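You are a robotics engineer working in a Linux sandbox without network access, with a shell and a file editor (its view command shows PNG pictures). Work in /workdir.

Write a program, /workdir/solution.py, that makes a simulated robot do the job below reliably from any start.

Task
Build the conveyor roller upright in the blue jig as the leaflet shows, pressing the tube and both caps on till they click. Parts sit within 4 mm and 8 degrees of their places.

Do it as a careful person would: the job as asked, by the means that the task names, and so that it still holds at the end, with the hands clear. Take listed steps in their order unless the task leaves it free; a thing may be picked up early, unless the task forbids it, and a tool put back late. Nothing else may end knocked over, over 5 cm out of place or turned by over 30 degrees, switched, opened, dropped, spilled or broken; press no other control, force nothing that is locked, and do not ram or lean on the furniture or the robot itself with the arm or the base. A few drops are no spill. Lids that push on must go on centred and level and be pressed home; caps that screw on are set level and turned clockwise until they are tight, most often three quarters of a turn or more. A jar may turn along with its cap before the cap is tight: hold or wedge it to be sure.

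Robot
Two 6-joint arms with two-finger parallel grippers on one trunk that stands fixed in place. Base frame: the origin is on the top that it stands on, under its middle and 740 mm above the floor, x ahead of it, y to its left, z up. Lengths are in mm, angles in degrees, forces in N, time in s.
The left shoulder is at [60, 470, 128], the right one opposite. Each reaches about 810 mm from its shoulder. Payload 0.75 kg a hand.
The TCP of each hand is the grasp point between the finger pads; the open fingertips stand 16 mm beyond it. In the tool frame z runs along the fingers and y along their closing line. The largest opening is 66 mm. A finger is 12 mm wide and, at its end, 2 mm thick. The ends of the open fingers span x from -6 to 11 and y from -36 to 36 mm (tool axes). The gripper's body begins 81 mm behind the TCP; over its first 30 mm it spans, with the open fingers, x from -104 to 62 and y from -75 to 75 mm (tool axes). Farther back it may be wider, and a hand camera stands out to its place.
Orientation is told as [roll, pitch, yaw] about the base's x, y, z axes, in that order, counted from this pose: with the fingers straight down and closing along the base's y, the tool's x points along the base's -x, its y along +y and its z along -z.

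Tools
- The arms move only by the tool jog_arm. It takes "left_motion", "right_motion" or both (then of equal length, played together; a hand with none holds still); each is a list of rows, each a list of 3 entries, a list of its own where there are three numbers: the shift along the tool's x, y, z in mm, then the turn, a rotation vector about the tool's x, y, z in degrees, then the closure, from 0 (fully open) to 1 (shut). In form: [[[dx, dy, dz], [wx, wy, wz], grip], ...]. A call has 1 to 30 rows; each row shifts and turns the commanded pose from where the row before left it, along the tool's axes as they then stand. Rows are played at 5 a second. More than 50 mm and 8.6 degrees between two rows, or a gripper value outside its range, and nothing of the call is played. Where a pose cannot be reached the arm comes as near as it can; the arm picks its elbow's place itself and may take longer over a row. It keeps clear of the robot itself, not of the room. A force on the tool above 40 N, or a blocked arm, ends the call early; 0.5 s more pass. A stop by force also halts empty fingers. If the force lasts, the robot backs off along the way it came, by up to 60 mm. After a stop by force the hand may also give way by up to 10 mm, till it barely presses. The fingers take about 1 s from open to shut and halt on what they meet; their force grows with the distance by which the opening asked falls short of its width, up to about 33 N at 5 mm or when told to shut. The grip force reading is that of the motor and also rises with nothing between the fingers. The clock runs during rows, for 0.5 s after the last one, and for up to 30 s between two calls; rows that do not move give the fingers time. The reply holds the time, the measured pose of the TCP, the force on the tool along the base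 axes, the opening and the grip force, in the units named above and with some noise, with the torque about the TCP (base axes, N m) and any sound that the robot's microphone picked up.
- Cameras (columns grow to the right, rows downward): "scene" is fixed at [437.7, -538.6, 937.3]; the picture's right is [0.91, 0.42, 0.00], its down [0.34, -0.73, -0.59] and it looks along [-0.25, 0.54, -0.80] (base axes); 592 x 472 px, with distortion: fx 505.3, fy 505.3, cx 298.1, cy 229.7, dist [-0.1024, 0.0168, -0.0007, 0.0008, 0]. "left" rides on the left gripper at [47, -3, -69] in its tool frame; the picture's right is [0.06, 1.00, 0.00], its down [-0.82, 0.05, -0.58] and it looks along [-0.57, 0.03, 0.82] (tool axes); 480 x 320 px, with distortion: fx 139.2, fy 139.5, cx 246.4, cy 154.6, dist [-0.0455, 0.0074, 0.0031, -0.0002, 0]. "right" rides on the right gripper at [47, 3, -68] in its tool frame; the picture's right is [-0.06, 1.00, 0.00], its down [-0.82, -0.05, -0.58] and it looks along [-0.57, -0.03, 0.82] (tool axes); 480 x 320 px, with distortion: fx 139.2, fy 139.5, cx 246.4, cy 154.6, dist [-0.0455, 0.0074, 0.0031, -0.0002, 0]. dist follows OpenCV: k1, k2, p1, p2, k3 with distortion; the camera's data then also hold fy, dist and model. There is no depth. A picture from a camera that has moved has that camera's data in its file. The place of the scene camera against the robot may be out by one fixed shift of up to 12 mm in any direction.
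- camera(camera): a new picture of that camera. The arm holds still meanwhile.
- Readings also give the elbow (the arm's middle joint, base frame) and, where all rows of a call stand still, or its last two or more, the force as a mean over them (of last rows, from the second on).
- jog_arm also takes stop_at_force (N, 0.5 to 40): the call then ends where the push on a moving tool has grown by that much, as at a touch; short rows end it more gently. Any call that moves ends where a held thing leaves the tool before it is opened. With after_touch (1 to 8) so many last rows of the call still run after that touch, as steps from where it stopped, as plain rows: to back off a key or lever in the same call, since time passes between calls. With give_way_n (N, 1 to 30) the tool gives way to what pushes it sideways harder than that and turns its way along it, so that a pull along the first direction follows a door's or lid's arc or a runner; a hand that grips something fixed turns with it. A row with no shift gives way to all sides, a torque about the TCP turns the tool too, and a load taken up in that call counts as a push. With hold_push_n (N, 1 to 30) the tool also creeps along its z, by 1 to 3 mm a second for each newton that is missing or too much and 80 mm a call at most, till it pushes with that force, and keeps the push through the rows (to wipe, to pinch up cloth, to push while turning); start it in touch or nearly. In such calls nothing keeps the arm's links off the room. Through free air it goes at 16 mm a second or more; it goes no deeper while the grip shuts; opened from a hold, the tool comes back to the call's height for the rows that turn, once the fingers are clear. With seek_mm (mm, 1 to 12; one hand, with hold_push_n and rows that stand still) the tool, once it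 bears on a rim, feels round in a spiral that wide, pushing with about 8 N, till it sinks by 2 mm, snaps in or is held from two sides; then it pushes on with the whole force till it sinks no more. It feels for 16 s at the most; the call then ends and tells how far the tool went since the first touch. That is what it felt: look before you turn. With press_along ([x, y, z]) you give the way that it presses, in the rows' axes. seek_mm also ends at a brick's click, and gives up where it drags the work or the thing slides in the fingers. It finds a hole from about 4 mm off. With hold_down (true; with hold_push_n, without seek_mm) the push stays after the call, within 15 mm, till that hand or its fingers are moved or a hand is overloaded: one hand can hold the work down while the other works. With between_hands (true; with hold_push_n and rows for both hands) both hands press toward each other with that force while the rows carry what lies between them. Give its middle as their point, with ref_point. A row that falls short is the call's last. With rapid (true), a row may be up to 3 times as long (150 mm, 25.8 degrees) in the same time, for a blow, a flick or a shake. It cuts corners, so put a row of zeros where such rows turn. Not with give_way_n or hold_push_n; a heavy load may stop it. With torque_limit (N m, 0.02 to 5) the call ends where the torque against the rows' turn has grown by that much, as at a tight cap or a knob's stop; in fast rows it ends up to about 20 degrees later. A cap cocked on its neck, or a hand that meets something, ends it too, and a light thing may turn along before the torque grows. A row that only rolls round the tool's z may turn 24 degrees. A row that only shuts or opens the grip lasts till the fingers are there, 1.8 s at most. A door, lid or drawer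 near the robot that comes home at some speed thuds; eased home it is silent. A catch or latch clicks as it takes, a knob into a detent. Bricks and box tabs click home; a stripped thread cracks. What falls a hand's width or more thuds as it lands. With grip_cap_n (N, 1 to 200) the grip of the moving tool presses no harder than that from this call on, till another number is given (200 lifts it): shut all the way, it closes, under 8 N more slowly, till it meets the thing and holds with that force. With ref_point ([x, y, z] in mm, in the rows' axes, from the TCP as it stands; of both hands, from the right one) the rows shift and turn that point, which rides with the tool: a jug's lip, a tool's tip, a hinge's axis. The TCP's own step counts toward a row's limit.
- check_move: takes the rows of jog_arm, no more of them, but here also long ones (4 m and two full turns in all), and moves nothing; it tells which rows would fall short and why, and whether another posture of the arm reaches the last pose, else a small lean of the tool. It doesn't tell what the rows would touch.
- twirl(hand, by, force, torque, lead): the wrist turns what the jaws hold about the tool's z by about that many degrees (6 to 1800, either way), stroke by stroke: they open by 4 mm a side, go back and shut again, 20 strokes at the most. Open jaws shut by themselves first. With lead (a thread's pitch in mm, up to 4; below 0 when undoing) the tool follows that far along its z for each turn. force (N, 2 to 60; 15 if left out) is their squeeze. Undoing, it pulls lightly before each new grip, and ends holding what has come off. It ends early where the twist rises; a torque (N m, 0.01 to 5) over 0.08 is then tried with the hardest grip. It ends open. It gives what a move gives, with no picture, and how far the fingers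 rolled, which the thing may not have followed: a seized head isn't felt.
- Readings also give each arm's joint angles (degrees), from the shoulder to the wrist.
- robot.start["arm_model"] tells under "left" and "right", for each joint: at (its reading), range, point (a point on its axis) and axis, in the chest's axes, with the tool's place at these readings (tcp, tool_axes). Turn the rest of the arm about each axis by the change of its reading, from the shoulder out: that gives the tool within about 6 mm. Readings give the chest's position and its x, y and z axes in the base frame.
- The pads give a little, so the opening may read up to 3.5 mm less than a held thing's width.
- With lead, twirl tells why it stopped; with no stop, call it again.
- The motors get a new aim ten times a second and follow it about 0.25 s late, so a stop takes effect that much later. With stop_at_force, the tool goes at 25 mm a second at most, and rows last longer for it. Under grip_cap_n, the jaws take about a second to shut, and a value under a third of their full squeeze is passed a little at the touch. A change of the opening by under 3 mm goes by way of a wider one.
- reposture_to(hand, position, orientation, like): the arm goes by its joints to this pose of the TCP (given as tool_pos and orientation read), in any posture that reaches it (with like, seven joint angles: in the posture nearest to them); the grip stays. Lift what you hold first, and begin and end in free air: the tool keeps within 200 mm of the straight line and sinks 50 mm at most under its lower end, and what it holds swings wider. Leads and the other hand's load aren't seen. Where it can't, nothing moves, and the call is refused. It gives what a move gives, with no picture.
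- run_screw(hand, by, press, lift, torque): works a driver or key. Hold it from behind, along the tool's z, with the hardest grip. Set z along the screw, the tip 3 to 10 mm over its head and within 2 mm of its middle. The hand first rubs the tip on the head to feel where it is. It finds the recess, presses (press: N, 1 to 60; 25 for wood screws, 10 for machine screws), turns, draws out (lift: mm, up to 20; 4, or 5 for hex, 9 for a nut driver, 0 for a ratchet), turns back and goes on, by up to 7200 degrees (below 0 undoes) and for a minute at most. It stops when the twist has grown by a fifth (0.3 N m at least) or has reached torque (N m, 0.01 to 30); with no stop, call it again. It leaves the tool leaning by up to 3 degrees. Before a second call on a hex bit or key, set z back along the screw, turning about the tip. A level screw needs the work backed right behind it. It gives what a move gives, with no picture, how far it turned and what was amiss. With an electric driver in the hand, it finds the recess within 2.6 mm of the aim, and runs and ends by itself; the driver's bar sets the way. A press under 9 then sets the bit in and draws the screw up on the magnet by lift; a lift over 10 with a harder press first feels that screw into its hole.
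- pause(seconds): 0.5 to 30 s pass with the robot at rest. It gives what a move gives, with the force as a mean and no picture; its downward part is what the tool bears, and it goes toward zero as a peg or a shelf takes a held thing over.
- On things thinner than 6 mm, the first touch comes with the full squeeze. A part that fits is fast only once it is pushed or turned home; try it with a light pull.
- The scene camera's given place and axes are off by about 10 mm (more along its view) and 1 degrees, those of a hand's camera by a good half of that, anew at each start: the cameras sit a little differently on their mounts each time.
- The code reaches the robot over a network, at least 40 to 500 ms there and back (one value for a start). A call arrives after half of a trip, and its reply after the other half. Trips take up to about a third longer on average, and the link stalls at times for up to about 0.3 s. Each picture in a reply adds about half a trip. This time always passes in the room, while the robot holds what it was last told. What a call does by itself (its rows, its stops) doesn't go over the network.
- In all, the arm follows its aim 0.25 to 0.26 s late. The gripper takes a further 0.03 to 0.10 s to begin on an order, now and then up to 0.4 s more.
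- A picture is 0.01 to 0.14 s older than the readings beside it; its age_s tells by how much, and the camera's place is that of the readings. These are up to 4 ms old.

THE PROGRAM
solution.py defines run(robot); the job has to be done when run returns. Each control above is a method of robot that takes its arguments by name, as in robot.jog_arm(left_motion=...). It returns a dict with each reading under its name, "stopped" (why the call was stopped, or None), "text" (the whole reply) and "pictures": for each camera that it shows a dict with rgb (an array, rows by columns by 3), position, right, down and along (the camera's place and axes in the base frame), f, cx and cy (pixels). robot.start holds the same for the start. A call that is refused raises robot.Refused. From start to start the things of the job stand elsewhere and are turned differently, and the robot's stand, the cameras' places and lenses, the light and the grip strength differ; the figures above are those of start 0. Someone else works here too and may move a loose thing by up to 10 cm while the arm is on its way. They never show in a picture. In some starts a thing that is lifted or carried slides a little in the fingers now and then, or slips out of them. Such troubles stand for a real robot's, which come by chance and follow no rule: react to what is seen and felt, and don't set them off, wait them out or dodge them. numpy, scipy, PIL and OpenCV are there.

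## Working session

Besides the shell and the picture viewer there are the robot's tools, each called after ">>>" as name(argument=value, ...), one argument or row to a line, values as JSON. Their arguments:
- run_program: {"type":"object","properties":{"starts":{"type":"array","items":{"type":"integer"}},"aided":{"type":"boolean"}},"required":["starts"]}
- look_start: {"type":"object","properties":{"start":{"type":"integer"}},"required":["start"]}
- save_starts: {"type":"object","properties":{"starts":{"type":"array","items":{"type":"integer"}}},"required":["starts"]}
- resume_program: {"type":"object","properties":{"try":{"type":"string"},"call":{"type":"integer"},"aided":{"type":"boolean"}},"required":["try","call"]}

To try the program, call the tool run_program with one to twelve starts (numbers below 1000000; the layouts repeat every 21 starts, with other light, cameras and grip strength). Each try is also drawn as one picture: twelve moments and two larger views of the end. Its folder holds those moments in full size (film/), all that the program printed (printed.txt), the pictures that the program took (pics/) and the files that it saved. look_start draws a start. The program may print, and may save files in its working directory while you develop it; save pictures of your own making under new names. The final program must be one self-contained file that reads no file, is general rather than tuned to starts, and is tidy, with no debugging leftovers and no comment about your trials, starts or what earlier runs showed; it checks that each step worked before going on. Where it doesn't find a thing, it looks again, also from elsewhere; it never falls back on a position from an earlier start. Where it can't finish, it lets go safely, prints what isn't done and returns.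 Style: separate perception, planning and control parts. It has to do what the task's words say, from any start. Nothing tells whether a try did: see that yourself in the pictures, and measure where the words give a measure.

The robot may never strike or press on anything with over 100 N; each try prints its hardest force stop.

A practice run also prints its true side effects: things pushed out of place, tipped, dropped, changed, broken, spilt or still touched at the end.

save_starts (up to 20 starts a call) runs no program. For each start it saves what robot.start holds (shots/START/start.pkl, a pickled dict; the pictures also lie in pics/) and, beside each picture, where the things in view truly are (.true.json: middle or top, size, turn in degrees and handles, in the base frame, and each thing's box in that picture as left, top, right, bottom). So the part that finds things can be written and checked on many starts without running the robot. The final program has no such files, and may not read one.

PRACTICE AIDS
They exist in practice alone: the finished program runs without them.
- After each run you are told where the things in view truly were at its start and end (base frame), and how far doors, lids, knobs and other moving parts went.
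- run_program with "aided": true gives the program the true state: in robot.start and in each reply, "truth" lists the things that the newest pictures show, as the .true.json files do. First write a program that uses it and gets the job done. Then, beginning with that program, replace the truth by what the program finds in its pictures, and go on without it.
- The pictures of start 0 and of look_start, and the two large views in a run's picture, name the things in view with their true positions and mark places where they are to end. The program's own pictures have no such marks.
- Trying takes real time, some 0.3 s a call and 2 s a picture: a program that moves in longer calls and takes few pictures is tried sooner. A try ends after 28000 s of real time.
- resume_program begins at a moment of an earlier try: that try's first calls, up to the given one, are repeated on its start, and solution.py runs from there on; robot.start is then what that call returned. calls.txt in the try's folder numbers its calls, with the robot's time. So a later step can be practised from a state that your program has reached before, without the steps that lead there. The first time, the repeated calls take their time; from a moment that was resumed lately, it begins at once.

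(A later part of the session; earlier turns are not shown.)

>>> run_program(
  starts=[1001,1006,1008,1009,1010,1011,75,76,77,78,79,80],
  aided=true,
)

```text
start 1001: the program ran to its end; ended at 382 s after 312 calls; force stops 0; side effects: none; picture: runs/038_start1001/film.png
truly, at the start (base frame, mm): steel spindle middle [20.0, -260.0, 104.0], turned 90.0 degrees; black drive pulley middle [190.0, -151.0, 23.0], turned 113.0 degrees; roller tube middle [161.0, 117.0, 50.0], turned 109.0 degrees; yellow bearing cap middle [28.0, 226.0, 14.0], turned 106.0 degrees; red spindle cap middle [64.0, -60.0, 10.0], turned 15.0 degrees
truly, at the end (base frame, mm): steel spindle middle [75.0, 40.0, 110.0], turned 93.0 degrees; black drive pulley middle [76.0, 40.0, 65.0], turned 86.0 degrees; roller tube middle [76.0, 40.0, 124.0], turned 94.0 degrees; yellow bearing cap middle [76.0, 40.0, 174.0], turned 106.0 degrees; red spindle cap middle [75.0, 40.0, 201.0], turned 16.0 degrees
The roller is built.

start 1006: the program ran to its end; ended at 401 s after 286 calls; force stops 0; side effects: none; picture: runs/038_start1006/film.png
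truly, at the start (base frame, mm): steel spindle middle [488.0, 375.0, 104.0], turned -135.0 degrees; black drive pulley middle [110.0, 287.0, 23.0], turned -15.0 degrees; roller tube middle [164.0, 59.0, 50.0], turned 66.0 degrees; yellow bearing cap middle [204.0, -142.0, 14.0], turned 121.0 degrees; red spindle cap middle [311.0, 281.0, 10.0], turned 146.0 degrees; leaflet middle [475.0, -26.0, 133.0], turned -132.0 degrees
truly, at the end (base frame, mm): steel spindle middle [237.0, 202.0, 110.0], turned 178.0 degrees; black drive pulley middle [237.0, 202.0, 65.0], turned -4.0 degrees; roller tube middle [237.0, 202.0, 124.0], turned 81.0 degrees; yellow bearing cap middle [237.0, 202.0, 174.0], turned 136.0 degrees; red spindle cap middle [237.0, 202.0, 201.0], turned 53.0 degrees
The roller is built.

start 1008: the program ran to its end; ended at 411 s after 332 calls; force stops 0; side effects: none; picture: runs/038_start1008/film.png
truly, at the start (base frame, mm): steel spindle middle [20.0, -260.0, 104.0], turned 90.0 degrees; black drive pulley middle [198.0, -257.0, 23.0], turned 83.0 degrees; roller tube middle [184.0, -149.0, 50.0], turned 144.0 degrees; yellow bearing cap middle [143.0, 116.0, 14.0], turned 69.0 degrees; red spindle cap middle [94.0, -254.0, 10.0], turned 130.0 degrees
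truly, at the end (base frame, mm): steel spindle middle [75.0, 40.0, 110.0], turned 64.0 degrees; black drive pulley middle [75.0, 40.0, 65.0], turned 138.0 degrees; roller tube middle [75.0, 40.0, 124.0], turned 173.0 degrees; yellow bearing cap middle [75.0, 40.0, 174.0], turned 26.0 degrees; red spindle cap middle [75.0, 40.0, 201.0], turned -141.0 degrees
Trying again: the spindle left the fingers.
The roller is built.

start 1009: the program ran to its end; ended at 463 s after 299 calls; force stops 0; side effects: none; picture: runs/038_start1009/film.png
truly, at the start (base frame, mm): steel spindle middle [488.0, 375.0, 104.0], turned -135.0 degrees; black drive pulley middle [244.0, 333.0, 23.0], turned -147.0 degrees; roller tube middle [89.0, 80.0, 50.0], turned -128.0 degrees; yellow bearing cap middle [182.0, -23.0, 14.0], turned 94.0 degrees; red spindle cap middle [404.0, 279.0, 10.0], turned -70.0 degrees
truly, at the end (base frame, mm): steel spindle middle [237.0, 202.0, 110.0], turned 179.0 degrees; black drive pulley middle [236.0, 202.0, 65.0], turned -160.0 degrees; roller tube middle [236.0, 202.0, 124.0], turned -94.0 degrees; yellow bearing cap middle [236.0, 202.0, 174.0], turned 128.0 degrees; red spindle cap middle [237.0, 202.0, 201.0], turned -101.0 degrees
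Trying again: the tube left the fingers.
The roller is built.

start 1010: the program ran to its end; ended at 367 s after 282 calls; force stops 0; side effects: none; picture: runs/038_start1010/film.png
truly, at the start (base frame, mm): steel spindle middle [488.0, 375.0, 104.0], turned -135.0 degrees; black drive pulley middle [185.0, 75.0, 23.0], turned -127.0 degrees; roller tube middle [150.0, -49.0, 50.0], turned 97.0 degrees; yellow bearing cap middle [69.0, 237.0, 14.0], turned -40.0 degrees; red spindle cap middle [137.0, 185.0, 10.0], turned 6.0 degrees
truly, at the end (base frame, mm): steel spindle middle [237.0, 201.0, 110.0], turned 179.0 degrees; black drive pulley middle [237.0, 201.0, 65.0], turned -83.0 degrees; roller tube middle [237.0, 201.0, 124.0], turned 132.0 degrees; yellow bearing cap middle [237.0, 201.0, 174.0], turned -13.0 degrees; red spindle cap middle [237.0, 201.0, 201.0], turned 111.0 degrees
The roller is built.

start 1011: the program ran to its end; ended at 360 s after 305 calls; force stops 0; side effects: none; picture: runs/038_start1011/film.png
truly, at the start (base frame, mm): steel spindle middle [304.0, -276.0, 104.0], turned 135.0 degrees; black drive pulley middle [155.0, -160.0, 23.0], turned -156.0 degrees; roller tube middle [37.0, -134.0, 50.0], turned -92.0 degrees; yellow bearing cap middle [232.0, 77.0, 14.0], turned -42.0 degrees; red spindle cap middle [402.0, -149.0, 10.0], turned -14.0 degrees
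truly, at the end (base frame, mm): steel spindle middle [131.0, -25.0, 110.0], turned 165.0 degrees; black drive pulley middle [131.0, -26.0, 65.0], turned 119.0 degrees; roller tube middle [131.0, -26.0, 124.0], turned -109.0 degrees; yellow bearing cap middle [131.0, -26.0, 174.0], turned -42.0 degrees; red spindle cap middle [131.0, -25.0, 201.0], turned 16.0 degrees
Trying again: the camera doesn't show what was expected.
The roller is built.

start 75: the program ran to its end; ended at 1361 s after 839 calls; force stops 0; side effects: roller drive was dropped, not set down; roller bearing was dropped, not set down; picture: runs/038_start75/film.png
truly, at the start (base frame, mm): steel spindle middle [488.0, 445.0, 104.0], turned -135.0 degrees; black drive pulley middle [495.0, 346.0, 23.0], turned 3.0 degrees; roller tube middle [170.0, -54.0, 50.0], turned 39.0 degrees; yellow bearing cap middle [104.0, 212.0, 14.0], turned -79.0 degrees; red spindle cap middle [295.0, 171.0, 10.0], turned -143.0 degrees; leaflet middle [514.0, 132.0, 133.0], turned -134.0 degrees
truly, at the end (base frame, mm): steel spindle middle [237.0, 272.0, 110.0], turned -173.0 degrees; black drive pulley middle [236.0, 273.0, 65.0], turned -129.0 degrees; roller tube middle [236.0, 273.0, 124.0], turned -153.0 degrees; yellow bearing cap middle [236.0, 273.0, 174.0], turned -90.0 degrees; red spindle cap middle [237.0, 272.0, 201.0], turned -149.0 degrees; leaflet middle [516.0, 130.0, 133.0], turned -134.0 degrees
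Trying again: the pulley left the fingers.
Trying again: the pulley isn't where it was.
Trying again: the pulley left the fingers.
Trying again: the pulley isn't where it was.
Trying again: the pulley left the fingers.
Trying again: the tube left the fingers.
Trying again: the tube left the fingers.
Trying again: the fingers can't get down to the tube.
Trying again: the yellow cap left the fingers.
The roller is built.

start 76: the program ran to its end; ended at 412 s after 334 calls; force stops 0; side effects: none; picture: runs/038_start76/film.png
truly, at the start (base frame, mm): steel spindle middle [70.0, -260.0, 104.0], turned 90.0 degrees; black drive pulley middle [119.0, -182.0, 23.0], turned -21.0 degrees; roller tube middle [325.0, 128.0, 50.0], turned -24.0 degrees; yellow bearing cap middle [231.0, 207.0, 14.0], turned -3.0 degrees; red spindle cap middle [221.0, -167.0, 10.0], turned -131.0 degrees
truly, at the end (base frame, mm): steel spindle middle [125.0, 40.0, 110.0], turned 94.0 degrees; black drive pulley middle [124.0, 40.0, 65.0], turned 3.0 degrees; roller tube middle [124.0, 40.0, 124.0], turned -54.0 degrees; yellow bearing cap middle [124.0, 40.0, 174.0], turned -21.0 degrees; red spindle cap middle [125.0, 40.0, 201.0], turned -96.0 degrees
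Trying again: the pulley left the fingers.
The roller is built.

start 77: the program ran to its end; ended at 396 s after 316 calls; force stops 0; side effects: none; picture: runs/038_start77/film.png
truly, at the start (base frame, mm): steel spindle middle [20.0, -260.0, 104.0], turned 90.0 degrees; black drive pulley middle [190.0, -151.0, 23.0], turned 113.0 degrees; roller tube middle [161.0, 117.0, 50.0], turned 109.0 degrees; yellow bearing cap middle [28.0, 226.0, 14.0], turned 106.0 degrees; red spindle cap middle [64.0, -60.0, 10.0], turned 15.0 degrees
truly, at the end (base frame, mm): steel spindle middle [75.0, 40.0, 110.0], turned 75.0 degrees; black drive pulley middle [75.0, 40.0, 65.0], turned 90.0 degrees; roller tube middle [75.0, 40.0, 124.0], turned 98.0 degrees; yellow bearing cap middle [75.0, 40.0, 174.0], turned 120.0 degrees; red spindle cap middle [75.0, 40.0, 201.0], turned 16.0 degrees
The roller is built.

start 78: the program ran to its end; ended at 364 s after 280 calls; force stops 0; side effects: none; picture: runs/038_start78/film.png
truly, at the start (base frame, mm): steel spindle middle [488.0, 375.0, 104.0], turned -135.0 degrees; black drive pulley middle [334.0, 315.0, 23.0], turned -123.0 degrees; roller tube middle [148.0, -25.0, 50.0], turned 149.0 degrees; yellow bearing cap middle [92.0, 244.0, 14.0], turned 32.0 degrees; red spindle cap middle [128.0, 73.0, 10.0], turned 178.0 degrees
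truly, at the end (base frame, mm): steel spindle middle [237.0, 202.0, 110.0], turned 177.0 degrees; black drive pulley middle [237.0, 202.0, 65.0], turned -153.0 degrees; roller tube middle [237.0, 202.0, 124.0], turned 165.0 degrees; yellow bearing cap middle [237.0, 202.0, 174.0], turned 64.0 degrees; red spindle cap middle [237.0, 202.0, 201.0], turned -165.0 degrees
The roller is built.

start 79: the program ran to its end; ended at 371 s after 298 calls; force stops 0; side effects: none; picture: runs/038_start79/film.png
truly, at the start (base frame, mm): steel spindle middle [488.0, 375.0, 104.0], turned -135.0 degrees; black drive pulley middle [341.0, 407.0, 23.0], turned -68.0 degrees; roller tube middle [108.0, 95.0, 50.0], turned 105.0 degrees; yellow bearing cap middle [76.0, -169.0, 14.0], turned -134.0 degrees; red spindle cap middle [519.0, 280.0, 10.0], turned 104.0 degrees
truly, at the end (base frame, mm): steel spindle middle [237.0, 202.0, 110.0], turned 179.0 degrees; black drive pulley middle [237.0, 201.0, 65.0], turned -114.0 degrees; roller tube middle [237.0, 201.0, 124.0], turned 133.0 degrees; yellow bearing cap middle [237.0, 201.0, 174.0], turned -104.0 degrees; red spindle cap middle [237.0, 202.0, 201.0], turned 28.0 degrees
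The roller is built.

start 80: the program ran to its end; ended at 388 s after 304 calls; force stops 0; side effects: none; picture: runs/038_start80/film.png
truly, at the start (base frame, mm): steel spindle middle [70.0, -260.0, 104.0], turned 90.0 degrees; black drive pulley middle [212.0, -319.0, 23.0], turned -52.0 degrees; roller tube middle [122.0, 155.0, 50.0], turned 128.0 degrees; yellow bearing cap middle [315.0, 224.0, 14.0], turned -94.0 degrees; red spindle cap middle [272.0, -115.0, 10.0], turned -139.0 degrees
truly, at the end (base frame, mm): steel spindle middle [125.0, 40.0, 110.0], turned 93.0 degrees; black drive pulley middle [125.0, 40.0, 65.0], turned -32.0 degrees; roller tube middle [125.0, 40.0, 124.0], turned 126.0 degrees; yellow bearing cap middle [125.0, 40.0, 174.0], turned -154.0 degrees; red spindle cap middle [125.0, 40.0, 201.0], turned -106.0 degrees
The roller is built.
```

```bash
cd /workdir/dev; grep -v '^      \(follow\|rise\|lower\|settle\|relax\|hyp\|press\|grasp\|peep\|enter\)' ../runs/038_start75/debug.txt | grep -v 'target' | awk '/== fetch pulley/{f=1} /== fetch red/{f=0} f' | sed 's/(array.*\] H / H /' | cut -c1-190
```

```text
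== fetch pulley left real 194 truth ([495.0, 346.0, 23.0], 0)
  plan ('left', 0.5, array([503. , 355.4,  50. ,  15. ,   0. ,   0. ]), True) pose [500.1 354.6   0. ] [0. 0. 1.]
   grip 66.0 -> 65.9 0.0
 - grasp None
   grip 0 -> 41.8 32.5
      lift t129.4 c90 p [495.3 344.4  56.3] err [-0.7 -0.1 -3.3] [-0.1  0.4  0. ] F [-1.2  0.2 -5.4] w 41.8 foot [493.4 343.9   6.5]
      lift t131.0 c91 p [495.3 344.5  95.1] err [-0.7  0.  -1.5] [-0.1  0.1 -0.1] F [-1.7  0.9 -5.5] w 41.8 foot [493.7 344.   45.3]
  pic21 load True  H [ 1.6 -0.1 49.9] slant 0.0 truth ([495.0, 345.0, 67.0], 0)
== deliver pulley left real 220 truth ([495.0, 345.0, 67.0], 0)
   !!SLIP at [299.6, 245.6, 272.7] [353.0, -472.1, 334.9]
   !! jog_arm call 94 t 138.1 stopped stopped in row 19 (left hand): the held thing left the tool; the commanded pose is now the measured one heard thud
PRINT Trying again: the pulley left the fingers.
   grip 66.0 -> 65.6 0.0
== search pulley left real 235 truth ([-12.0, 88.0, 24.0], 84)
== examine pulley left real 262 truth ([-12.0, 88.0, 24.0], 84)
   grip 66.0 -> 65.6 0.1
   grip 66.0 -> 65.6 0.0
== fetch pulley left real 285 truth ([-12.0, 88.0, 24.0], 84)
  plan ('left', 52.1, array([-22.1,  80.3,  33.2, 326.2,  49. ,   0. ]), False) pose [ 0.9 64.9 22.7] [-0.8  0.6  0.1]
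   grip 66.0 -> 65.6 0.1
PRINT Trying again: the pulley isn't where it was.
   grip 66.0 -> 65.6 0.1
== search pulley left real 320 truth ([-12.0, 88.0, 24.0], 84)
== examine pulley left real 348 truth ([-12.0, 88.0, 24.0], 84)
   grip 66.0 -> 65.6 0.1
   grip 66.0 -> 65.6 0.0
== fetch pulley left real 370 truth ([-12.0, 88.0, 24.0], 84)
  plan ('left', 48.4, array([-14.2,  84.3,  34.1, 323.4,   9.2, -15. ]), False) pose [ 1.5 69.7 22.7] [-0.8  0.6  0.1]
   grip 66.0 -> 65.6 0.0
 - grasp None
   grip 0 -> 48.2 33.2
      lift t291.0 c165 p [-15.   86.4  47.2] err [-0.1 -0.6  1.3] [-0.2  0.1 -0. ] F [-1.1  1.  -6. ] w 48.2 foot [ 0.7 72.4 35.2]
      lift t292.4 c166 p [-14.8  87.9  83.8] err [0.1 0.9 0.9] [-0.3  0.2 -0. ] F [ 0.8  0.5 -6.8] w 48.2 foot [ 0.9 73.8 71.8]
  pic42 load True  H [-19.    0.7  15.1] slant -75.3 truth ([-11.0, 87.0, 71.0], 85)
== deliver pulley left real 424 truth ([-11.0, 87.0, 71.0], 85)
== put_down pulley left real 424 truth ([-11.0, 87.0, 71.0], 85)
  pic43 load True  H [-19.1   1.   15.4] slant -75.0 truth ([361.0, 362.0, 64.0], 80)
 - set_down ([361.0, 362.0, 64.0], 80)
 - let_go ([362.0, 360.0, 24.0], 84)
   grip 66.0 -> 65.9 0.1
== examine pulley left real 473 truth ([362.0, 360.0, 24.0], 84)
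   grip 66.0 -> 65.9 0.1
   grip 66.0 -> 65.9 0.1
== fetch pulley left real 486 truth ([362.0, 360.0, 24.0], 84)
  plan ('left', 28.2, array([358.3, 359.6,  33.2, 330. ,  49. ,   0. ]), False) pose [382.2 345.8  22.7] [-0.9  0.5  0.1]
   grip 66.0 -> 65.9 0.1
 - grasp None
   grip 0 -> 48.2 32.4
      lift t368.9 c211 p [354.4 379.3  37. ] err [-2.   0.  -0.5] [ 0.4  0.1 -0.3] F [ 2.   2.3 -7. ] w 48.2 foot [378.9 367.8  26. ]
   !!SLIP at [355.8, 377.1, 74.3] [353.2, -471.9, 334.7]
   !! jog_arm call 212 t 371.1 stopped stopped in row 4 (left hand): the held thing left the tool; the commanded pose is now the measured one heard None
PRINT Trying again: the pulley left the fingers.
   grip 66.0 -> 65.9 0.0
== fetch pulley left real 534 truth ([359.0, 363.0, 23.0], 0)
  plan ('left', 28.8, array([360.3, 374.6,  33.2, 335.6,  49. ,   0. ]), False) pose [385.5 363.2  22.7] [-0.9  0.4  0.1]
   grip 66.0 -> 65.9 0.0
PRINT Trying again: the pulley isn't where it was.
   grip 66.0 -> 65.9 0.1
== search pulley left real 559 truth ([359.0, 363.0, 23.0], 0)
== examine pulley left real 579 truth ([359.0, 363.0, 23.0], 0)
   grip 66.0 -> 65.9 0.0
   grip 66.0 -> 65.9 0.1
== fetch pulley left real 595 truth ([359.0, 363.0, 23.0], 0)
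  plan ('left', 0.3, array([359.4, 359.8,  50. , -15. ,   0. ,   0. ]), True) pose [356.5 360.5   0. ] [-0.  0.  1.]
   grip 66.0 -> 65.9 0.0
 - grasp None
   grip 0 -> 41.8 33.0
      lift t452.6 c259 p [358.  360.6  58.6] err [-2.   0.4  0.5] [-0.1  0.  -0. ] F [-0.9 -0.2 -5.9] w 41.8 foot [354.8 361.4   9.5]
      lift t454.0 c260 p [361.3 359.9  95.7] err [ 1.3 -0.3  0.6] [-0.  -0.   0.3] F [-0.2  0.4 -5.5] w 41.8 foot [358.2 360.7  46.6]
  pic61 load True  H [ 2.9  0.  48.9] slant -0.2 truth ([361.0, 364.0, 69.0], 0)
== deliver pulley left real 613 truth ([361.0, 364.0, 69.0], 0)
   !!SLIP at [362.5, 359.2, 299.2] [353.2, -471.9, 334.7]
   !! jog_arm call 262 t 458.3 stopped stopped in row 14 (left hand): the held thing left the tool; the commanded pose is now the measured one heard thud
PRINT Trying again: the pulley left the fingers.
   grip 66.0 -> 65.9 0.1
== search pulley left real 620 truth ([301.0, 119.0, 23.0], 180)
== examine pulley left real 621 truth ([301.0, 119.0, 23.0], 180)
   grip 66.0 -> 65.9 0.0
   grip 66.0 -> 65.9 0.0
== fetch pulley left real 635 truth ([301.0, 119.0, 23.0], 180)
  plan ('left', 80.6, array([ 299. ,  120.6,   30.6, -105. ,   55. ,    0. ]), False) pose [297.6 115.1  46. ] [-0.  0. -1.]
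   grip 66.0 -> 65.9 0.1
== fetch pulley left real 660 truth ([301.0, 119.0, 23.0], 180)
  plan ('left', 77.4, array([304.8, 116.4,  30.6, -30. ,  55. ,   0. ]), False) pose [309.7 113.5  46. ] [ 0.  0. -1.]
   grip 66.0 -> 65.9 0.0
 - grasp None
   grip 0 -> 48.3 32.3
      lift t533.9 c299 p [294.6 135.5  33.1] err [ 0.6  0.3 -0.4] [0.3 0.1 0. ] F [-1.1  1.  -5.8] w 48.3 foot [300.  132.4  48.7]
      lift t535.4 c300 p [293.9 135.6  71.3] err [-0.1  0.4  0.8] [-0.1  0.   0.3] F [ 0.1 -0.5 -4.9] w 48.3 foot [299.3 132.6  86.9]
  pic69 load True  H [-16.6   0.1  -2.6] slant -124.0 truth ([302.0, 120.0, 69.0], 179)
== deliver pulley left real 700 truth ([302.0, 120.0, 69.0], 179)
== put_down pulley left real 700 truth ([302.0, 120.0, 69.0], 179)
  pic70 load True  H [-16.6   0.   -2.5] slant -123.3 truth ([364.0, 366.0, 63.0], 82)
 - set_down ([364.0, 366.0, 63.0], 82)
 - let_go ([361.0, 368.0, 24.0], 85)
   grip 66.0 -> 65.9 0.1
== examine pulley left real 748 truth ([361.0, 368.0, 24.0], 85)
   grip 66.0 -> 65.9 0.1
   grip 66.0 -> 65.9 0.1
== fetch pulley left real 760 truth ([361.0, 368.0, 24.0], 85)
  plan ('left', 31.6, array([355.6, 364.4,  33.2,   0.3,  49. ,   0. ]), False) pose [383.3 364.6  22.7] [-1.  -0.   0.1]
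   grip 66.0 -> 65.9 0.0
 - grasp None
   grip 0 -> 47.4 29.8
      lift t616.7 c349 p [348.6 382.9  35.7] err [1.8 0.1 0.9] [-0.  -0.1  0.1] F [-1.  -0.4 -5.9] w 47.4 foot [376.  386.1  24.8]
      lift t618.1 c350 p [345.3 382.9  72. ] err [-1.5  0.1  0.2] [-0.1 -0.3 -0. ] F [-0.9 -1.  -4.7] w 47.2 foot [372.8 386.   61.2]
  pic76 load True  H [-11.    0.   25.6] slant -36.0 truth ([358.0, 375.0, 70.0], 85)
== deliver pulley left real 804 truth ([358.0, 375.0, 70.0], 85)
== put_down pulley left real 804 truth ([358.0, 375.0, 70.0], 85)
  pic77 load True  H [-10.    0.4  26.3] slant -34.0 truth ([361.0, 362.0, 62.0], 5)
 - set_down ([361.0, 362.0, 62.0], 5)
 - let_go ([362.0, 363.0, 23.0], 0)
   grip 66.0 -> 65.9 0.0
== examine pulley left real 847 truth ([363.0, 363.0, 23.0], 0)
   grip 66.0 -> 65.9 0.1
   grip 66.0 -> 65.9 0.1
== fetch pulley left real 860 truth ([363.0, 363.0, 23.0], 0)
  plan ('left', 0.3, array([365.2, 360.2,  50. , -15. ,   0. ,   0. ]), True) pose [362.3 360.9   0. ] [-0. -0.  1.]
   grip 66.0 -> 65.9 0.0
 - grasp None
   grip 0 -> 41.8 32.7
      lift t681.9 c394 p [366.1 359.7  57.3] err [ 1.5 -0.4 -2.2] [0.3 0.2 0.1] F [ 1.3 -0.2 -3.6] w 41.8 foot [362.1 360.9   7. ]
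      lift t683.3 c395 p [363.7 358.9  96.5] err [-0.9 -1.2  0. ] [-0.1 -0.1  0.1] F [-0.7 -0.2 -6.7] w 41.8 foot [360.  359.8  46.2]
  pic83 load True  H [ 3.7 -0.1 50.2] slant -0.1 truth ([362.0, 363.0, 68.0], 0)
== deliver pulley left real 881 truth ([362.0, 363.0, 68.0], 0)
  pic84 load True  H [ 3.9 -0.2 50. ] slant 0.2 truth ([280.0, 270.0, 259.0], 3)
 - peep ([280.0, 270.0, 259.0], 3)
  pic85 load True  H [ 3.9 -0.3 50.1] slant 0.2 truth ([277.0, 271.0, 247.0], 2)
 - enter ([277.0, 271.0, 247.0], 2)
  pic86 load True  H [ 3.8 -0.3 50. ] slant 0.2 truth ([236.0, 272.0, 247.0], 1)
 - push_home ([237.0, 272.0, 215.0], 1)
 - let_go ([237.0, 273.0, 117.0], 1)
   grip 66.0 -> 65.8 0.0
== inspect pulley left real 920 truth ([237.0, 272.0, 65.0], 0)
== fetch tube left real 921 truth ([170.0, -54.0, 50.0], 0)
  plan ('left', 3.3, array([190.3, -99.3,  90.8, -75. ,  20. ,   0. ]), True) pose [190.4 -99.6   0. ] [0. 0. 1.]
   grip 66.0 -> 65.8 0.0
== fetch tube left real 932 truth ([170.0, -54.0, 50.0], 0)
  plan ('left', 0.8, array([164.1, -68.8,  90.1, -75. ,  10. ,   0. ]), True) pose [163.8 -67.5   0. ] [0. 0. 1.]
   grip 66.0 -> 65.8 0.1
 - grasp None
   grip 0 -> 49.4 32.8
      lift t739.7 c447 p [164.7 -55.3 101.8] err [-0.3  0.2 -0.3] [ 0.4  0.2 -0.1] F [ 0.3  0.5 -6.7] w 49.4 foot [163.7 -53.1  11.4]
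      lift t741.3 c448 p [165.3 -57.  131. ] err [ 0.3 -1.5 -8.1] [ 0.8  0.2 -0. ] F [ 0.5 -3.1 -7.2] w 49.4 foot [164.3 -54.1  40.6]
  pic92 load True  H [16.3  0.5 88.4] slant 9.9 truth ([171.0, -54.0, 87.0], 1)
== deliver tube left real 950 truth ([171.0, -54.0, 87.0], 1)
   !!SLIP at [176.3, 4.0, 209.9] [353.2, -471.9, 334.7]
   !! jog_arm call 451 t 744.7 stopped stopped in row 4 (left hand): the held thing left the tool; the commanded pose is now the measured one heard None
PRINT Trying again: the tube left the fingers.
   grip 66.0 -> 65.9 0.0
== search tube left real 958 truth ([102.0, -327.0, 25.0], 90)
== examine tube left real 982 truth ([102.0, -327.0, 25.0], 90)
   grip 66.0 -> 65.9 0.0
   grip 66.0 -> 65.9 0.1
== fetch tube right real 994 truth ([102.0, -327.0, 25.0], 90)
  plan None pose [  50.4 -328.7   25. ] [ 1. -0. -0.]
  plan None pose [  50.4 -328.7   25. ] [ 1. -0. -0.]
== drag_out tube right real 1015 truth ([102.0, -327.0, 25.0], 90)
   grip 66.0 -> 65.9 0.1
   grip 0 -> 0.0 26.4
      drag t826.1 c486 p [ 109.5 -320.6   32.9] err [-1.1  3.8  0.6] [ 0.7  0.2 -0.7] F [-3.8 -2.7  2.2] w 0.0
   grip 66.0 -> 65.8 0.1
== examine tube right real 1042 truth ([203.0, -339.0, 25.0], 90)
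   grip 66.0 -> 65.9 0.0
   grip 66.0 -> 65.9 0.0
== fetch tube right real 1052 truth ([203.0, -339.0, 25.0], 90)
  plan ('right', 30.9, array([ 207.3, -340.6,   31.3,  -15.4,  -30. ,    0. ]), False) pose [ 248.6 -352.    25. ] [-1.   0.3 -0. ]
   grip 66.0 -> 65.9 0.1
 - grasp None
   grip 0 -> 48.8 33.2
      lift t867.4 c511 p [ 211.8 -339.8   43.6] err [ 1.3 -0.5  0.9] [-0.3 -0.2 -0.1] F [-0.5 -0.3 -9.5] w 48.8 foot [ 157.3 -325.4   37.7]
      lift t868.8 c512 p [ 210.5 -340.5   79.6] err [ 0.  -1.2 -0.1] [-0.  -0.1  0.2] F [ 0.5 -0.1 -9.4] w 48.8 foot [ 155.9 -326.4   73.9]
  pic106 load True  H [46.5 -0.3 32.7] slant 59.8 truth ([203.0, -340.0, 70.0], 90)
== deliver tube right real 1091 truth ([203.0, -340.0, 70.0], 90)
== put_down tube right real 1091 truth ([203.0, -340.0, 70.0], 90)
   !!SLIP at [355.1, 472.3, 325.3] [236.7, -101.4, 183.1]
   !! jog_arm call 515 t 889.0 stopped stopped in row 30 (right hand): the held thing left the tool; the commanded pose is now the measured one heard thud, thud
PRINT Trying again: the tube left the fingers.
   grip 66.0 -> 65.9 0.0
== search tube right real 1125 truth ([278.0, -81.0, 25.0], 90)
== examine tube right real 1149 truth ([278.0, -81.0, 25.0], 90)
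   grip 66.0 -> 65.9 0.1
   grip 66.0 -> 65.9 0.0
== fetch tube right real 1162 truth ([278.0, -81.0, 25.0], 90)
  plan ('right', 36.3, array([274.1, -86.7,  34.5,  51.6,  15. ,   0. ]), False) pose [ 242.6 -126.4   25. ] [0.6 0.8 0. ]
   grip 66.0 -> 65.9 0.0
 - grasp None
   grip 0 -> 49.6 32.5
      lift t956.5 c555 p [281.3 -88.2  40.2] err [-0.2  0.  -2.3] [-0.3  0.2 -0. ] F [-0.2 -1.3 -8.5] w 49.6 foot [312.5 -50.   31. ]
      lift t957.9 c556 p [281.2 -88.6  78.4] err [-0.3 -0.4 -1.1] [ 0.1  0.  -0.1] F [-0.5 -0.9 -8.1] w 49.6 foot [312.5 -50.3  69.7]
  pic118 load True  H [-44.9  -0.2  21.8] slant -74.8 truth ([278.0, -82.0, 69.0], 90)
== deliver tube right real 1198 truth ([278.0, -82.0, 69.0], 90)
== put_down tube right real 1198 truth ([278.0, -82.0, 69.0], 90)
  pic119 load True  H [-44.8  -0.3  21.8] slant -74.7 truth ([135.0, 109.0, 64.0], 89)
 - set_down ([135.0, 109.0, 64.0], 89)
 - let_go ([134.0, 112.0, 25.0], 90)
   grip 66.0 -> 65.6 0.0
== examine tube right real 1237 truth ([130.0, 112.0, 25.0], 90)
   grip 66.0 -> 65.9 0.1
   grip 66.0 -> 65.9 0.1
== fetch tube left real 1256 truth ([130.0, 112.0, 25.0], 90)
  plan ('left', 28.9, array([121.2, 106.7,  31.3, -88. , -30. ,   0. ]), False) pose [122.7  63.8  25. ] [-0.  1. -0.]
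   grip 66.0 -> 65.9 0.1
== fetch tube left real 1276 truth ([130.0, 112.0, 25.0], 90)
  plan ('left', 30.0, array([119.9, 103.8,  31.3, -89.1, -30. ,   0. ]), False) pose [119.  160.9  25. ] [ 0. -1.  0.]
   grip 66.0 -> 65.9 0.0
 - grasp None
   grip 0 -> 48.8 32.9
      lift t1052.7 c603 p [119.5 102.7  38. ] err [ 0.5 -1.7 -2.5] [0.2 0.  0. ] F [ 0.  2. -9.] w 48.8 foot [118.6 160.2  30.5]
      lift t1054.1 c604 p [119.6 104.1  77.5] err [ 0.6 -0.3  0. ] [ 0.2  0.  -0.1] F [-1.   1.  -8.2] w 48.8 foot [118.8 161.6  70. ]
  pic126 load True  H [44.7  0.  35.4] slant 59.8 truth ([129.0, 112.0, 70.0], 90)
== deliver tube left real 1309 truth ([129.0, 112.0, 70.0], 90)
== put_down tube left real 1309 truth ([129.0, 112.0, 70.0], 90)
  pic127 load True  H [46.8 -0.  39.4] slant 59.5 truth ([126.0, -13.0, 86.0], 2)
 - set_down ([126.0, -13.0, 86.0], 2)
 - let_go ([126.0, -14.0, 51.0], 2)
   grip 66.0 -> 65.8 0.0
== examine tube left real 1355 truth ([125.0, -16.0, 50.0], 0)
   grip 66.0 -> 65.6 0.1
   grip 66.0 -> 65.6 0.1
== fetch tube right real 1373 truth ([125.0, -16.0, 50.0], 0)
  plan ('left', 0.0, array([127.9, -25.6,  89. , -75. ,  -0. ,   0. ]), True) pose [127.1 -22.7   0. ] [ 0. -0.  1.]
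   grip 66.0 -> 65.8 0.1
 - grasp None
PRINT Trying again: the fingers can't get down to the tube.
   grip 66.0 -> 65.8 0.0
== fetch tube left real 1397 truth ([125.0, -16.0, 50.0], 0)
  plan ('left', 0.6, array([ 114.6,  -18.9,   89. , -135. ,    0. ,    0. ]), True) pose [116.8 -16.7   0. ] [0. 0. 1.]
   grip 66.0 -> 65.8 0.0
 - grasp None
   grip 0 -> 49.4 32.2
      lift t1158.6 c663 p [116.2 -17.8  98.7] err [-0.1  0.4 -2. ] [ 0.4  0.  -0. ] F [-0.5  2.3 -8.2] w 49.4 foot [117.9 -15.7   8.6]
      lift t1160.0 c664 p [116.4 -19.3 134.1] err [ 0.1 -1.1 -3.6] [ 0.3  0.  -0.3] F [-0.1  0.2 -7.6] w 49.4 foot [118.1 -17.4  44. ]
  pic135 load True  H [ 2.8 -0.3 89. ] slant 0.2 truth ([125.0, -16.0, 92.0], 0)
== deliver tube left real 1416 truth ([125.0, -16.0, 92.0], 0)
  pic136 load True  H [ 2.8 -0.2 89.4] slant 0.3 truth ([238.0, 231.0, 288.0], 2)
 - peep ([238.0, 231.0, 288.0], 2)
  pic137 load True  H [ 2.8 -0.2 89.4] slant 0.3 truth ([238.0, 234.0, 276.0], 2)
 - enter ([238.0, 234.0, 276.0], 2)
  pic138 load True  H [ 2.9 -0.3 89.4] slant 0.3 truth ([236.0, 273.0, 274.0], 2)
 - enter ([238.0, 273.0, 243.0], 1)
  pic139 load True  H [ 2.9 -0.3 89.3] slant 0.3 truth ([240.0, 271.0, 149.0], 1)
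 - push_home ([236.0, 274.0, 130.0], 1)
   !! jog_arm call 703 t 1195.5 stopped None heard snap
 - let_go ([237.0, 273.0, 124.0], 1)
   grip 66.0 -> 65.9 0.0
== fetch yellow cap left real 1466 truth ([104.0, 212.0, 14.0], 0)
  plan ('left', 0.0, array([101.9, 212.5,  35.5, -75. ,   0. ,   0. ]), True) pose [101.2 215.4   0. ] [0. 0. 1.]
   grip 66.0 -> 65.9 0.1
 - grasp None
   grip 0 -> 34.9 32.6
      lift t1215.3 c720 p [ 96.7 207.1  47.9] err [ 0.5 -0.9  1.9] [-0.1 -0.1  0.4] F [ 0.6  0.6 -5.7] w 34.9 foot [ 95.9 210.1  12.5]
      lift t1216.7 c721 p [ 95.3 207.9  83.7] err [-0.9 -0.1  0.7] [0.1 0.  0.1] F [-0.8 -0.3 -5.8] w 34.9 foot [ 94.4 211.1  48.3]
  pic143 load True  H [ 2.7  0.3 35.6] slant 0.2 truth ([104.0, 212.0, 60.0], 0)
== deliver yellow cap left real 1483 truth ([104.0, 212.0, 60.0], 0)
   !!SLIP at [92.4, 208.6, 250.8] [343.2, -468.6, 341.8]
   !! jog_arm call 723 t 1219.6 stopped stopped in row 7 (left hand): the held thing left the tool; the commanded pose is now the measured one heard thud
PRINT Trying again: the yellow cap left the fingers.
   grip 66.0 -> 65.6 0.1
== search yellow cap left real 1490 truth ([94.0, 211.0, 14.0], 0)
== examine yellow cap left real 1510 truth ([94.0, 211.0, 14.0], 0)
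   grip 66.0 -> 65.6 0.1
   grip 66.0 -> 65.6 0.1
== fetch yellow cap left real 1530 truth ([94.0, 211.0, 14.0], 0)
  plan ('left', 0.0, array([ 84.9, 206.8,  35.5, -90. ,   0. ,   0. ]), True) pose [ 84.9 209.8   0. ] [-0.  0.  1.]
   grip 66.0 -> 65.6 0.1
 - grasp None
   grip 0 -> 33.9 33.1
      lift t1282.6 c760 p [ 87.7 204.7  44.2] err [ 1.2 -1.9 -0.8] [ 0.  -0.2 -0.1] F [ 0.5 -0.1 -5.9] w 33.9 foot [ 87.9 208.7   9.5]
      lift t1284.0 c761 p [ 85.4 207.   81.9] err [-1.1  0.4 -0.1] [ 0.1 -0.1  0. ] F [-0.4 -0.1 -6.3] w 33.9 foot [ 85.6 211.1  47.2]
  pic155 load True  H [ 2.9  0.1 34.6] slant -0.3 truth ([96.0, 211.0, 59.0], 1)
== deliver yellow cap left real 1552 truth ([96.0, 211.0, 59.0], 1)
  pic156 load True  H [ 3.   0.  34.6] slant -0.1 truth ([229.0, 233.0, 247.0], 3)
 - peep ([229.0, 233.0, 247.0], 3)
  pic157 load True  H [ 3.   0.  34.6] slant 0.0 truth ([226.0, 236.0, 242.0], 0)
 - enter ([226.0, 236.0, 242.0], 0)
  pic158 load True  H [ 2.9 -0.  34.6] slant -0.2 truth ([234.0, 275.0, 237.0], 1)
 - enter ([238.0, 272.0, 209.0], 0)
  pic159 load True  H [ 2.9  0.  34.6] slant -0.2 truth ([238.0, 272.0, 202.0], 0)
 - push_home ([237.0, 273.0, 177.0], 1)
   !! jog_arm call 792 t 1310.5 stopped None heard snap
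 - let_go ([237.0, 272.0, 174.0], 0)
   grip 66.0 -> 65.9 0.1
```

```bash
cd /workdir/runs; for f in $(grep -l '!!SLIP' */debug.txt); do awk -v f=$f '/^== /{s=$2" "$3" "$5} /!!SLIP/{l=$0; getline; sub(/.*heard/,"heard"); print f, s, l, $0}' $f; done | cut -c1-170; ls 038_start75 | grep -v ov_; ls /workdir; grep -il "dropped" */*.txt | head
```

```text
013_start14/debug.txt fetch yellow left    !!SLIP at [23.1, 213.8, 61.6] [354.2, -470.4, 328.0] heard None
013_start5/debug.txt deliver yellow left    !!SLIP at [65.3, -133.3, 137.9] [347.2, -471.3, 338.9] heard None
024_start4/debug.txt fetch spindle real    !!SLIP at [366.4, 483.6, 185.3] [345.8, -471.5, 334.7] heard None
029_start61/debug.txt deliver pulley real    !!SLIP at [53.9, 311.0, 180.8] [347.5, -472.4, 330.4] heard None
029_start63/debug.txt deliver tube real    !!SLIP at [166.5, -67.0, 277.3] [341.4, -467.8, 336.5] heard None
033_start61/debug.txt put_down pulley real    !!SLIP at [424.4, 259.0, 88.1] [356.0, -470.3, 327.3] heard None
036_start53/debug.txt fetch tube real    !!SLIP at [226.2, 179.7, 142.0] [347.4, -471.6, 340.9] heard None
036_start69/debug.txt fetch tube real    !!SLIP at [102.5, 122.3, 137.6] [355.9, -472.6, 329.6] heard None
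036_start74/debug.txt deliver yellow left    !!SLIP at [162.5, 4.1, 261.3] [344.1, -471.6, 342.0] heard thud
038_start1008/debug.txt fetch spindle real    !!SLIP at [355.2, 474.3, 330.3] [18.1, -259.4, 253.4] heard None
038_start1009/debug.txt fetch tube real    !!SLIP at [82.4, 71.3, 141.2] [353.8, -473.1, 332.0] heard None
038_start75/debug.txt deliver pulley real    !!SLIP at [299.6, 245.6, 272.7] [353.0, -472.1, 334.9] heard thud
038_start75/debug.txt fetch pulley real    !!SLIP at [355.8, 377.1, 74.3] [353.2, -471.9, 334.7] heard None
038_start75/debug.txt deliver pulley real    !!SLIP at [362.5, 359.2, 299.2] [353.2, -471.9, 334.7] heard thud
038_start75/debug.txt deliver tube real    !!SLIP at [176.3, 4.0, 209.9] [353.2, -471.9, 334.7] heard None
038_start75/debug.txt put_down tube real    !!SLIP at [355.1, 472.3, 325.3] [236.7, -101.4, 183.1] heard thud, thud
038_start75/debug.txt deliver yellow left    !!SLIP at [92.4, 208.6, 250.8] [343.2, -468.6, 341.8] heard thud
038_start76/debug.txt fetch pulley real    !!SLIP at [356.8, 475.4, 325.2] [122.5, -182.3, 95.6] heard None
calls.txt
debug.txt
film
film.png
log.pkl
pics
printed.txt
solution.py
dev
pics
runs
shots
solution.py
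start0
022_start10/debug.txt
022_start10/printed.txt
022_start12/debug.txt
022_start12/printed.txt
022_start3/debug.txt
022_start3/printed.txt
022_start4/debug.txt
022_start4/printed.txt
023_start1/debug.txt
023_start1/printed.txt
```

View /workdir/runs/038_start75/film.png

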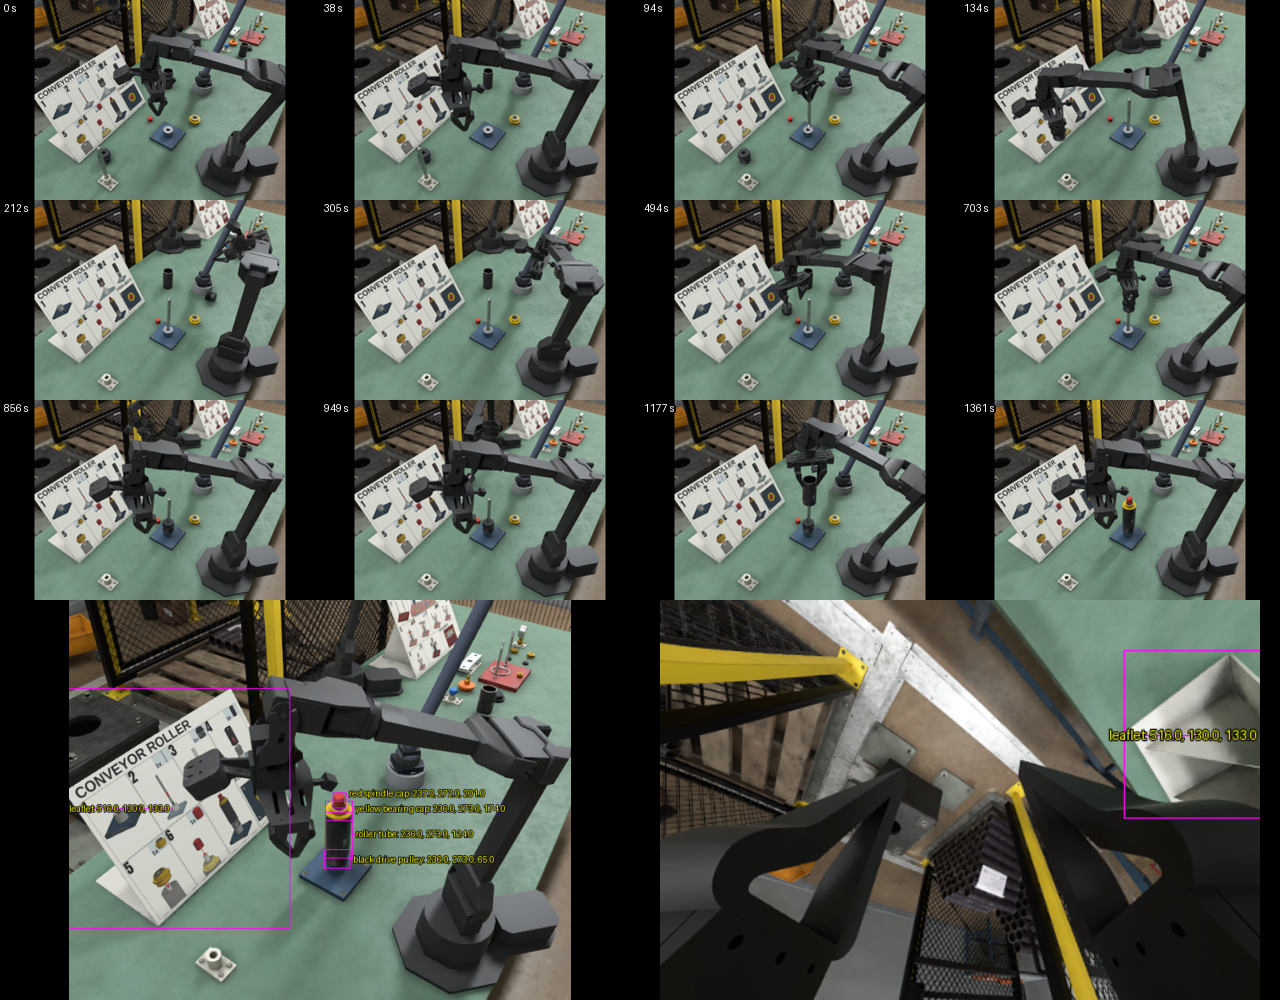

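```bash
cd /workdir/dev; ls; ls src; wc -l src/*; diff -r src src_037 && echo same; ls /workdir/runs | tail -30
```

```text
base.py
clean_037.py
d_all.py
d_five.py
d_sp.py
data.py
dbg.py
dims.py
drop.py
e1.py
e2.py
e3.py
e4.py
e5.py
e6.py
ed.py
fstat.py
kin.py
layouts.pkl
mk.sh
mont.py
off.py
r1.py
res.py
rp.py
src
src_012
src_013
src_021
src_024
src_025
src_029
src_035
src_037
src_old
t1.py
t10.py
t11.py
t12.py
t13.py
t14.py
t15.py
t16.py
t17.py
t18.py
t19.py
t2.py
t20.py
t21.py
t22.py
t23.py
t24.py
t25.py
t26.py
t27.py
t28.py
t29.py
t3.py
t30.py
t31.py
t32.py
t33.py
t34.py
t35.py
t36.py
t37.py
t38.py
t4.py
t5.py
t6.py
t7.py
t8.py
t9.py
vis0.py
10_geom.py
20_shapes.py
30_vision.py
33_track.py
35_spot.py
37_survey.py
40_plan.py
50_arm.py
60_hand.py
70_job.py
   196 src/10_geom.py
   275 src/20_shapes.py
   195 src/30_vision.py
   175 src/33_track.py
   161 src/35_spot.py
   151 src/37_survey.py
   287 src/40_plan.py
   161 src/50_arm.py
   251 src/60_hand.py
   419 src/70_job.py
  2271 total
same
036_start69
036_start70
036_start71
036_start72
036_start73
036_start74
037_start1000
037_start1001
037_start1002
037_start1003
037_start1004
037_start1005
037_start1006
037_start1007
037_start1008
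037_start1009
037_start1010
037_start1011
038_start1001
038_start1006
038_start1008
038_start1009
038_start1010
038_start1011
038_start75
038_start76
038_start77
038_start78
038_start79
038_start80
```

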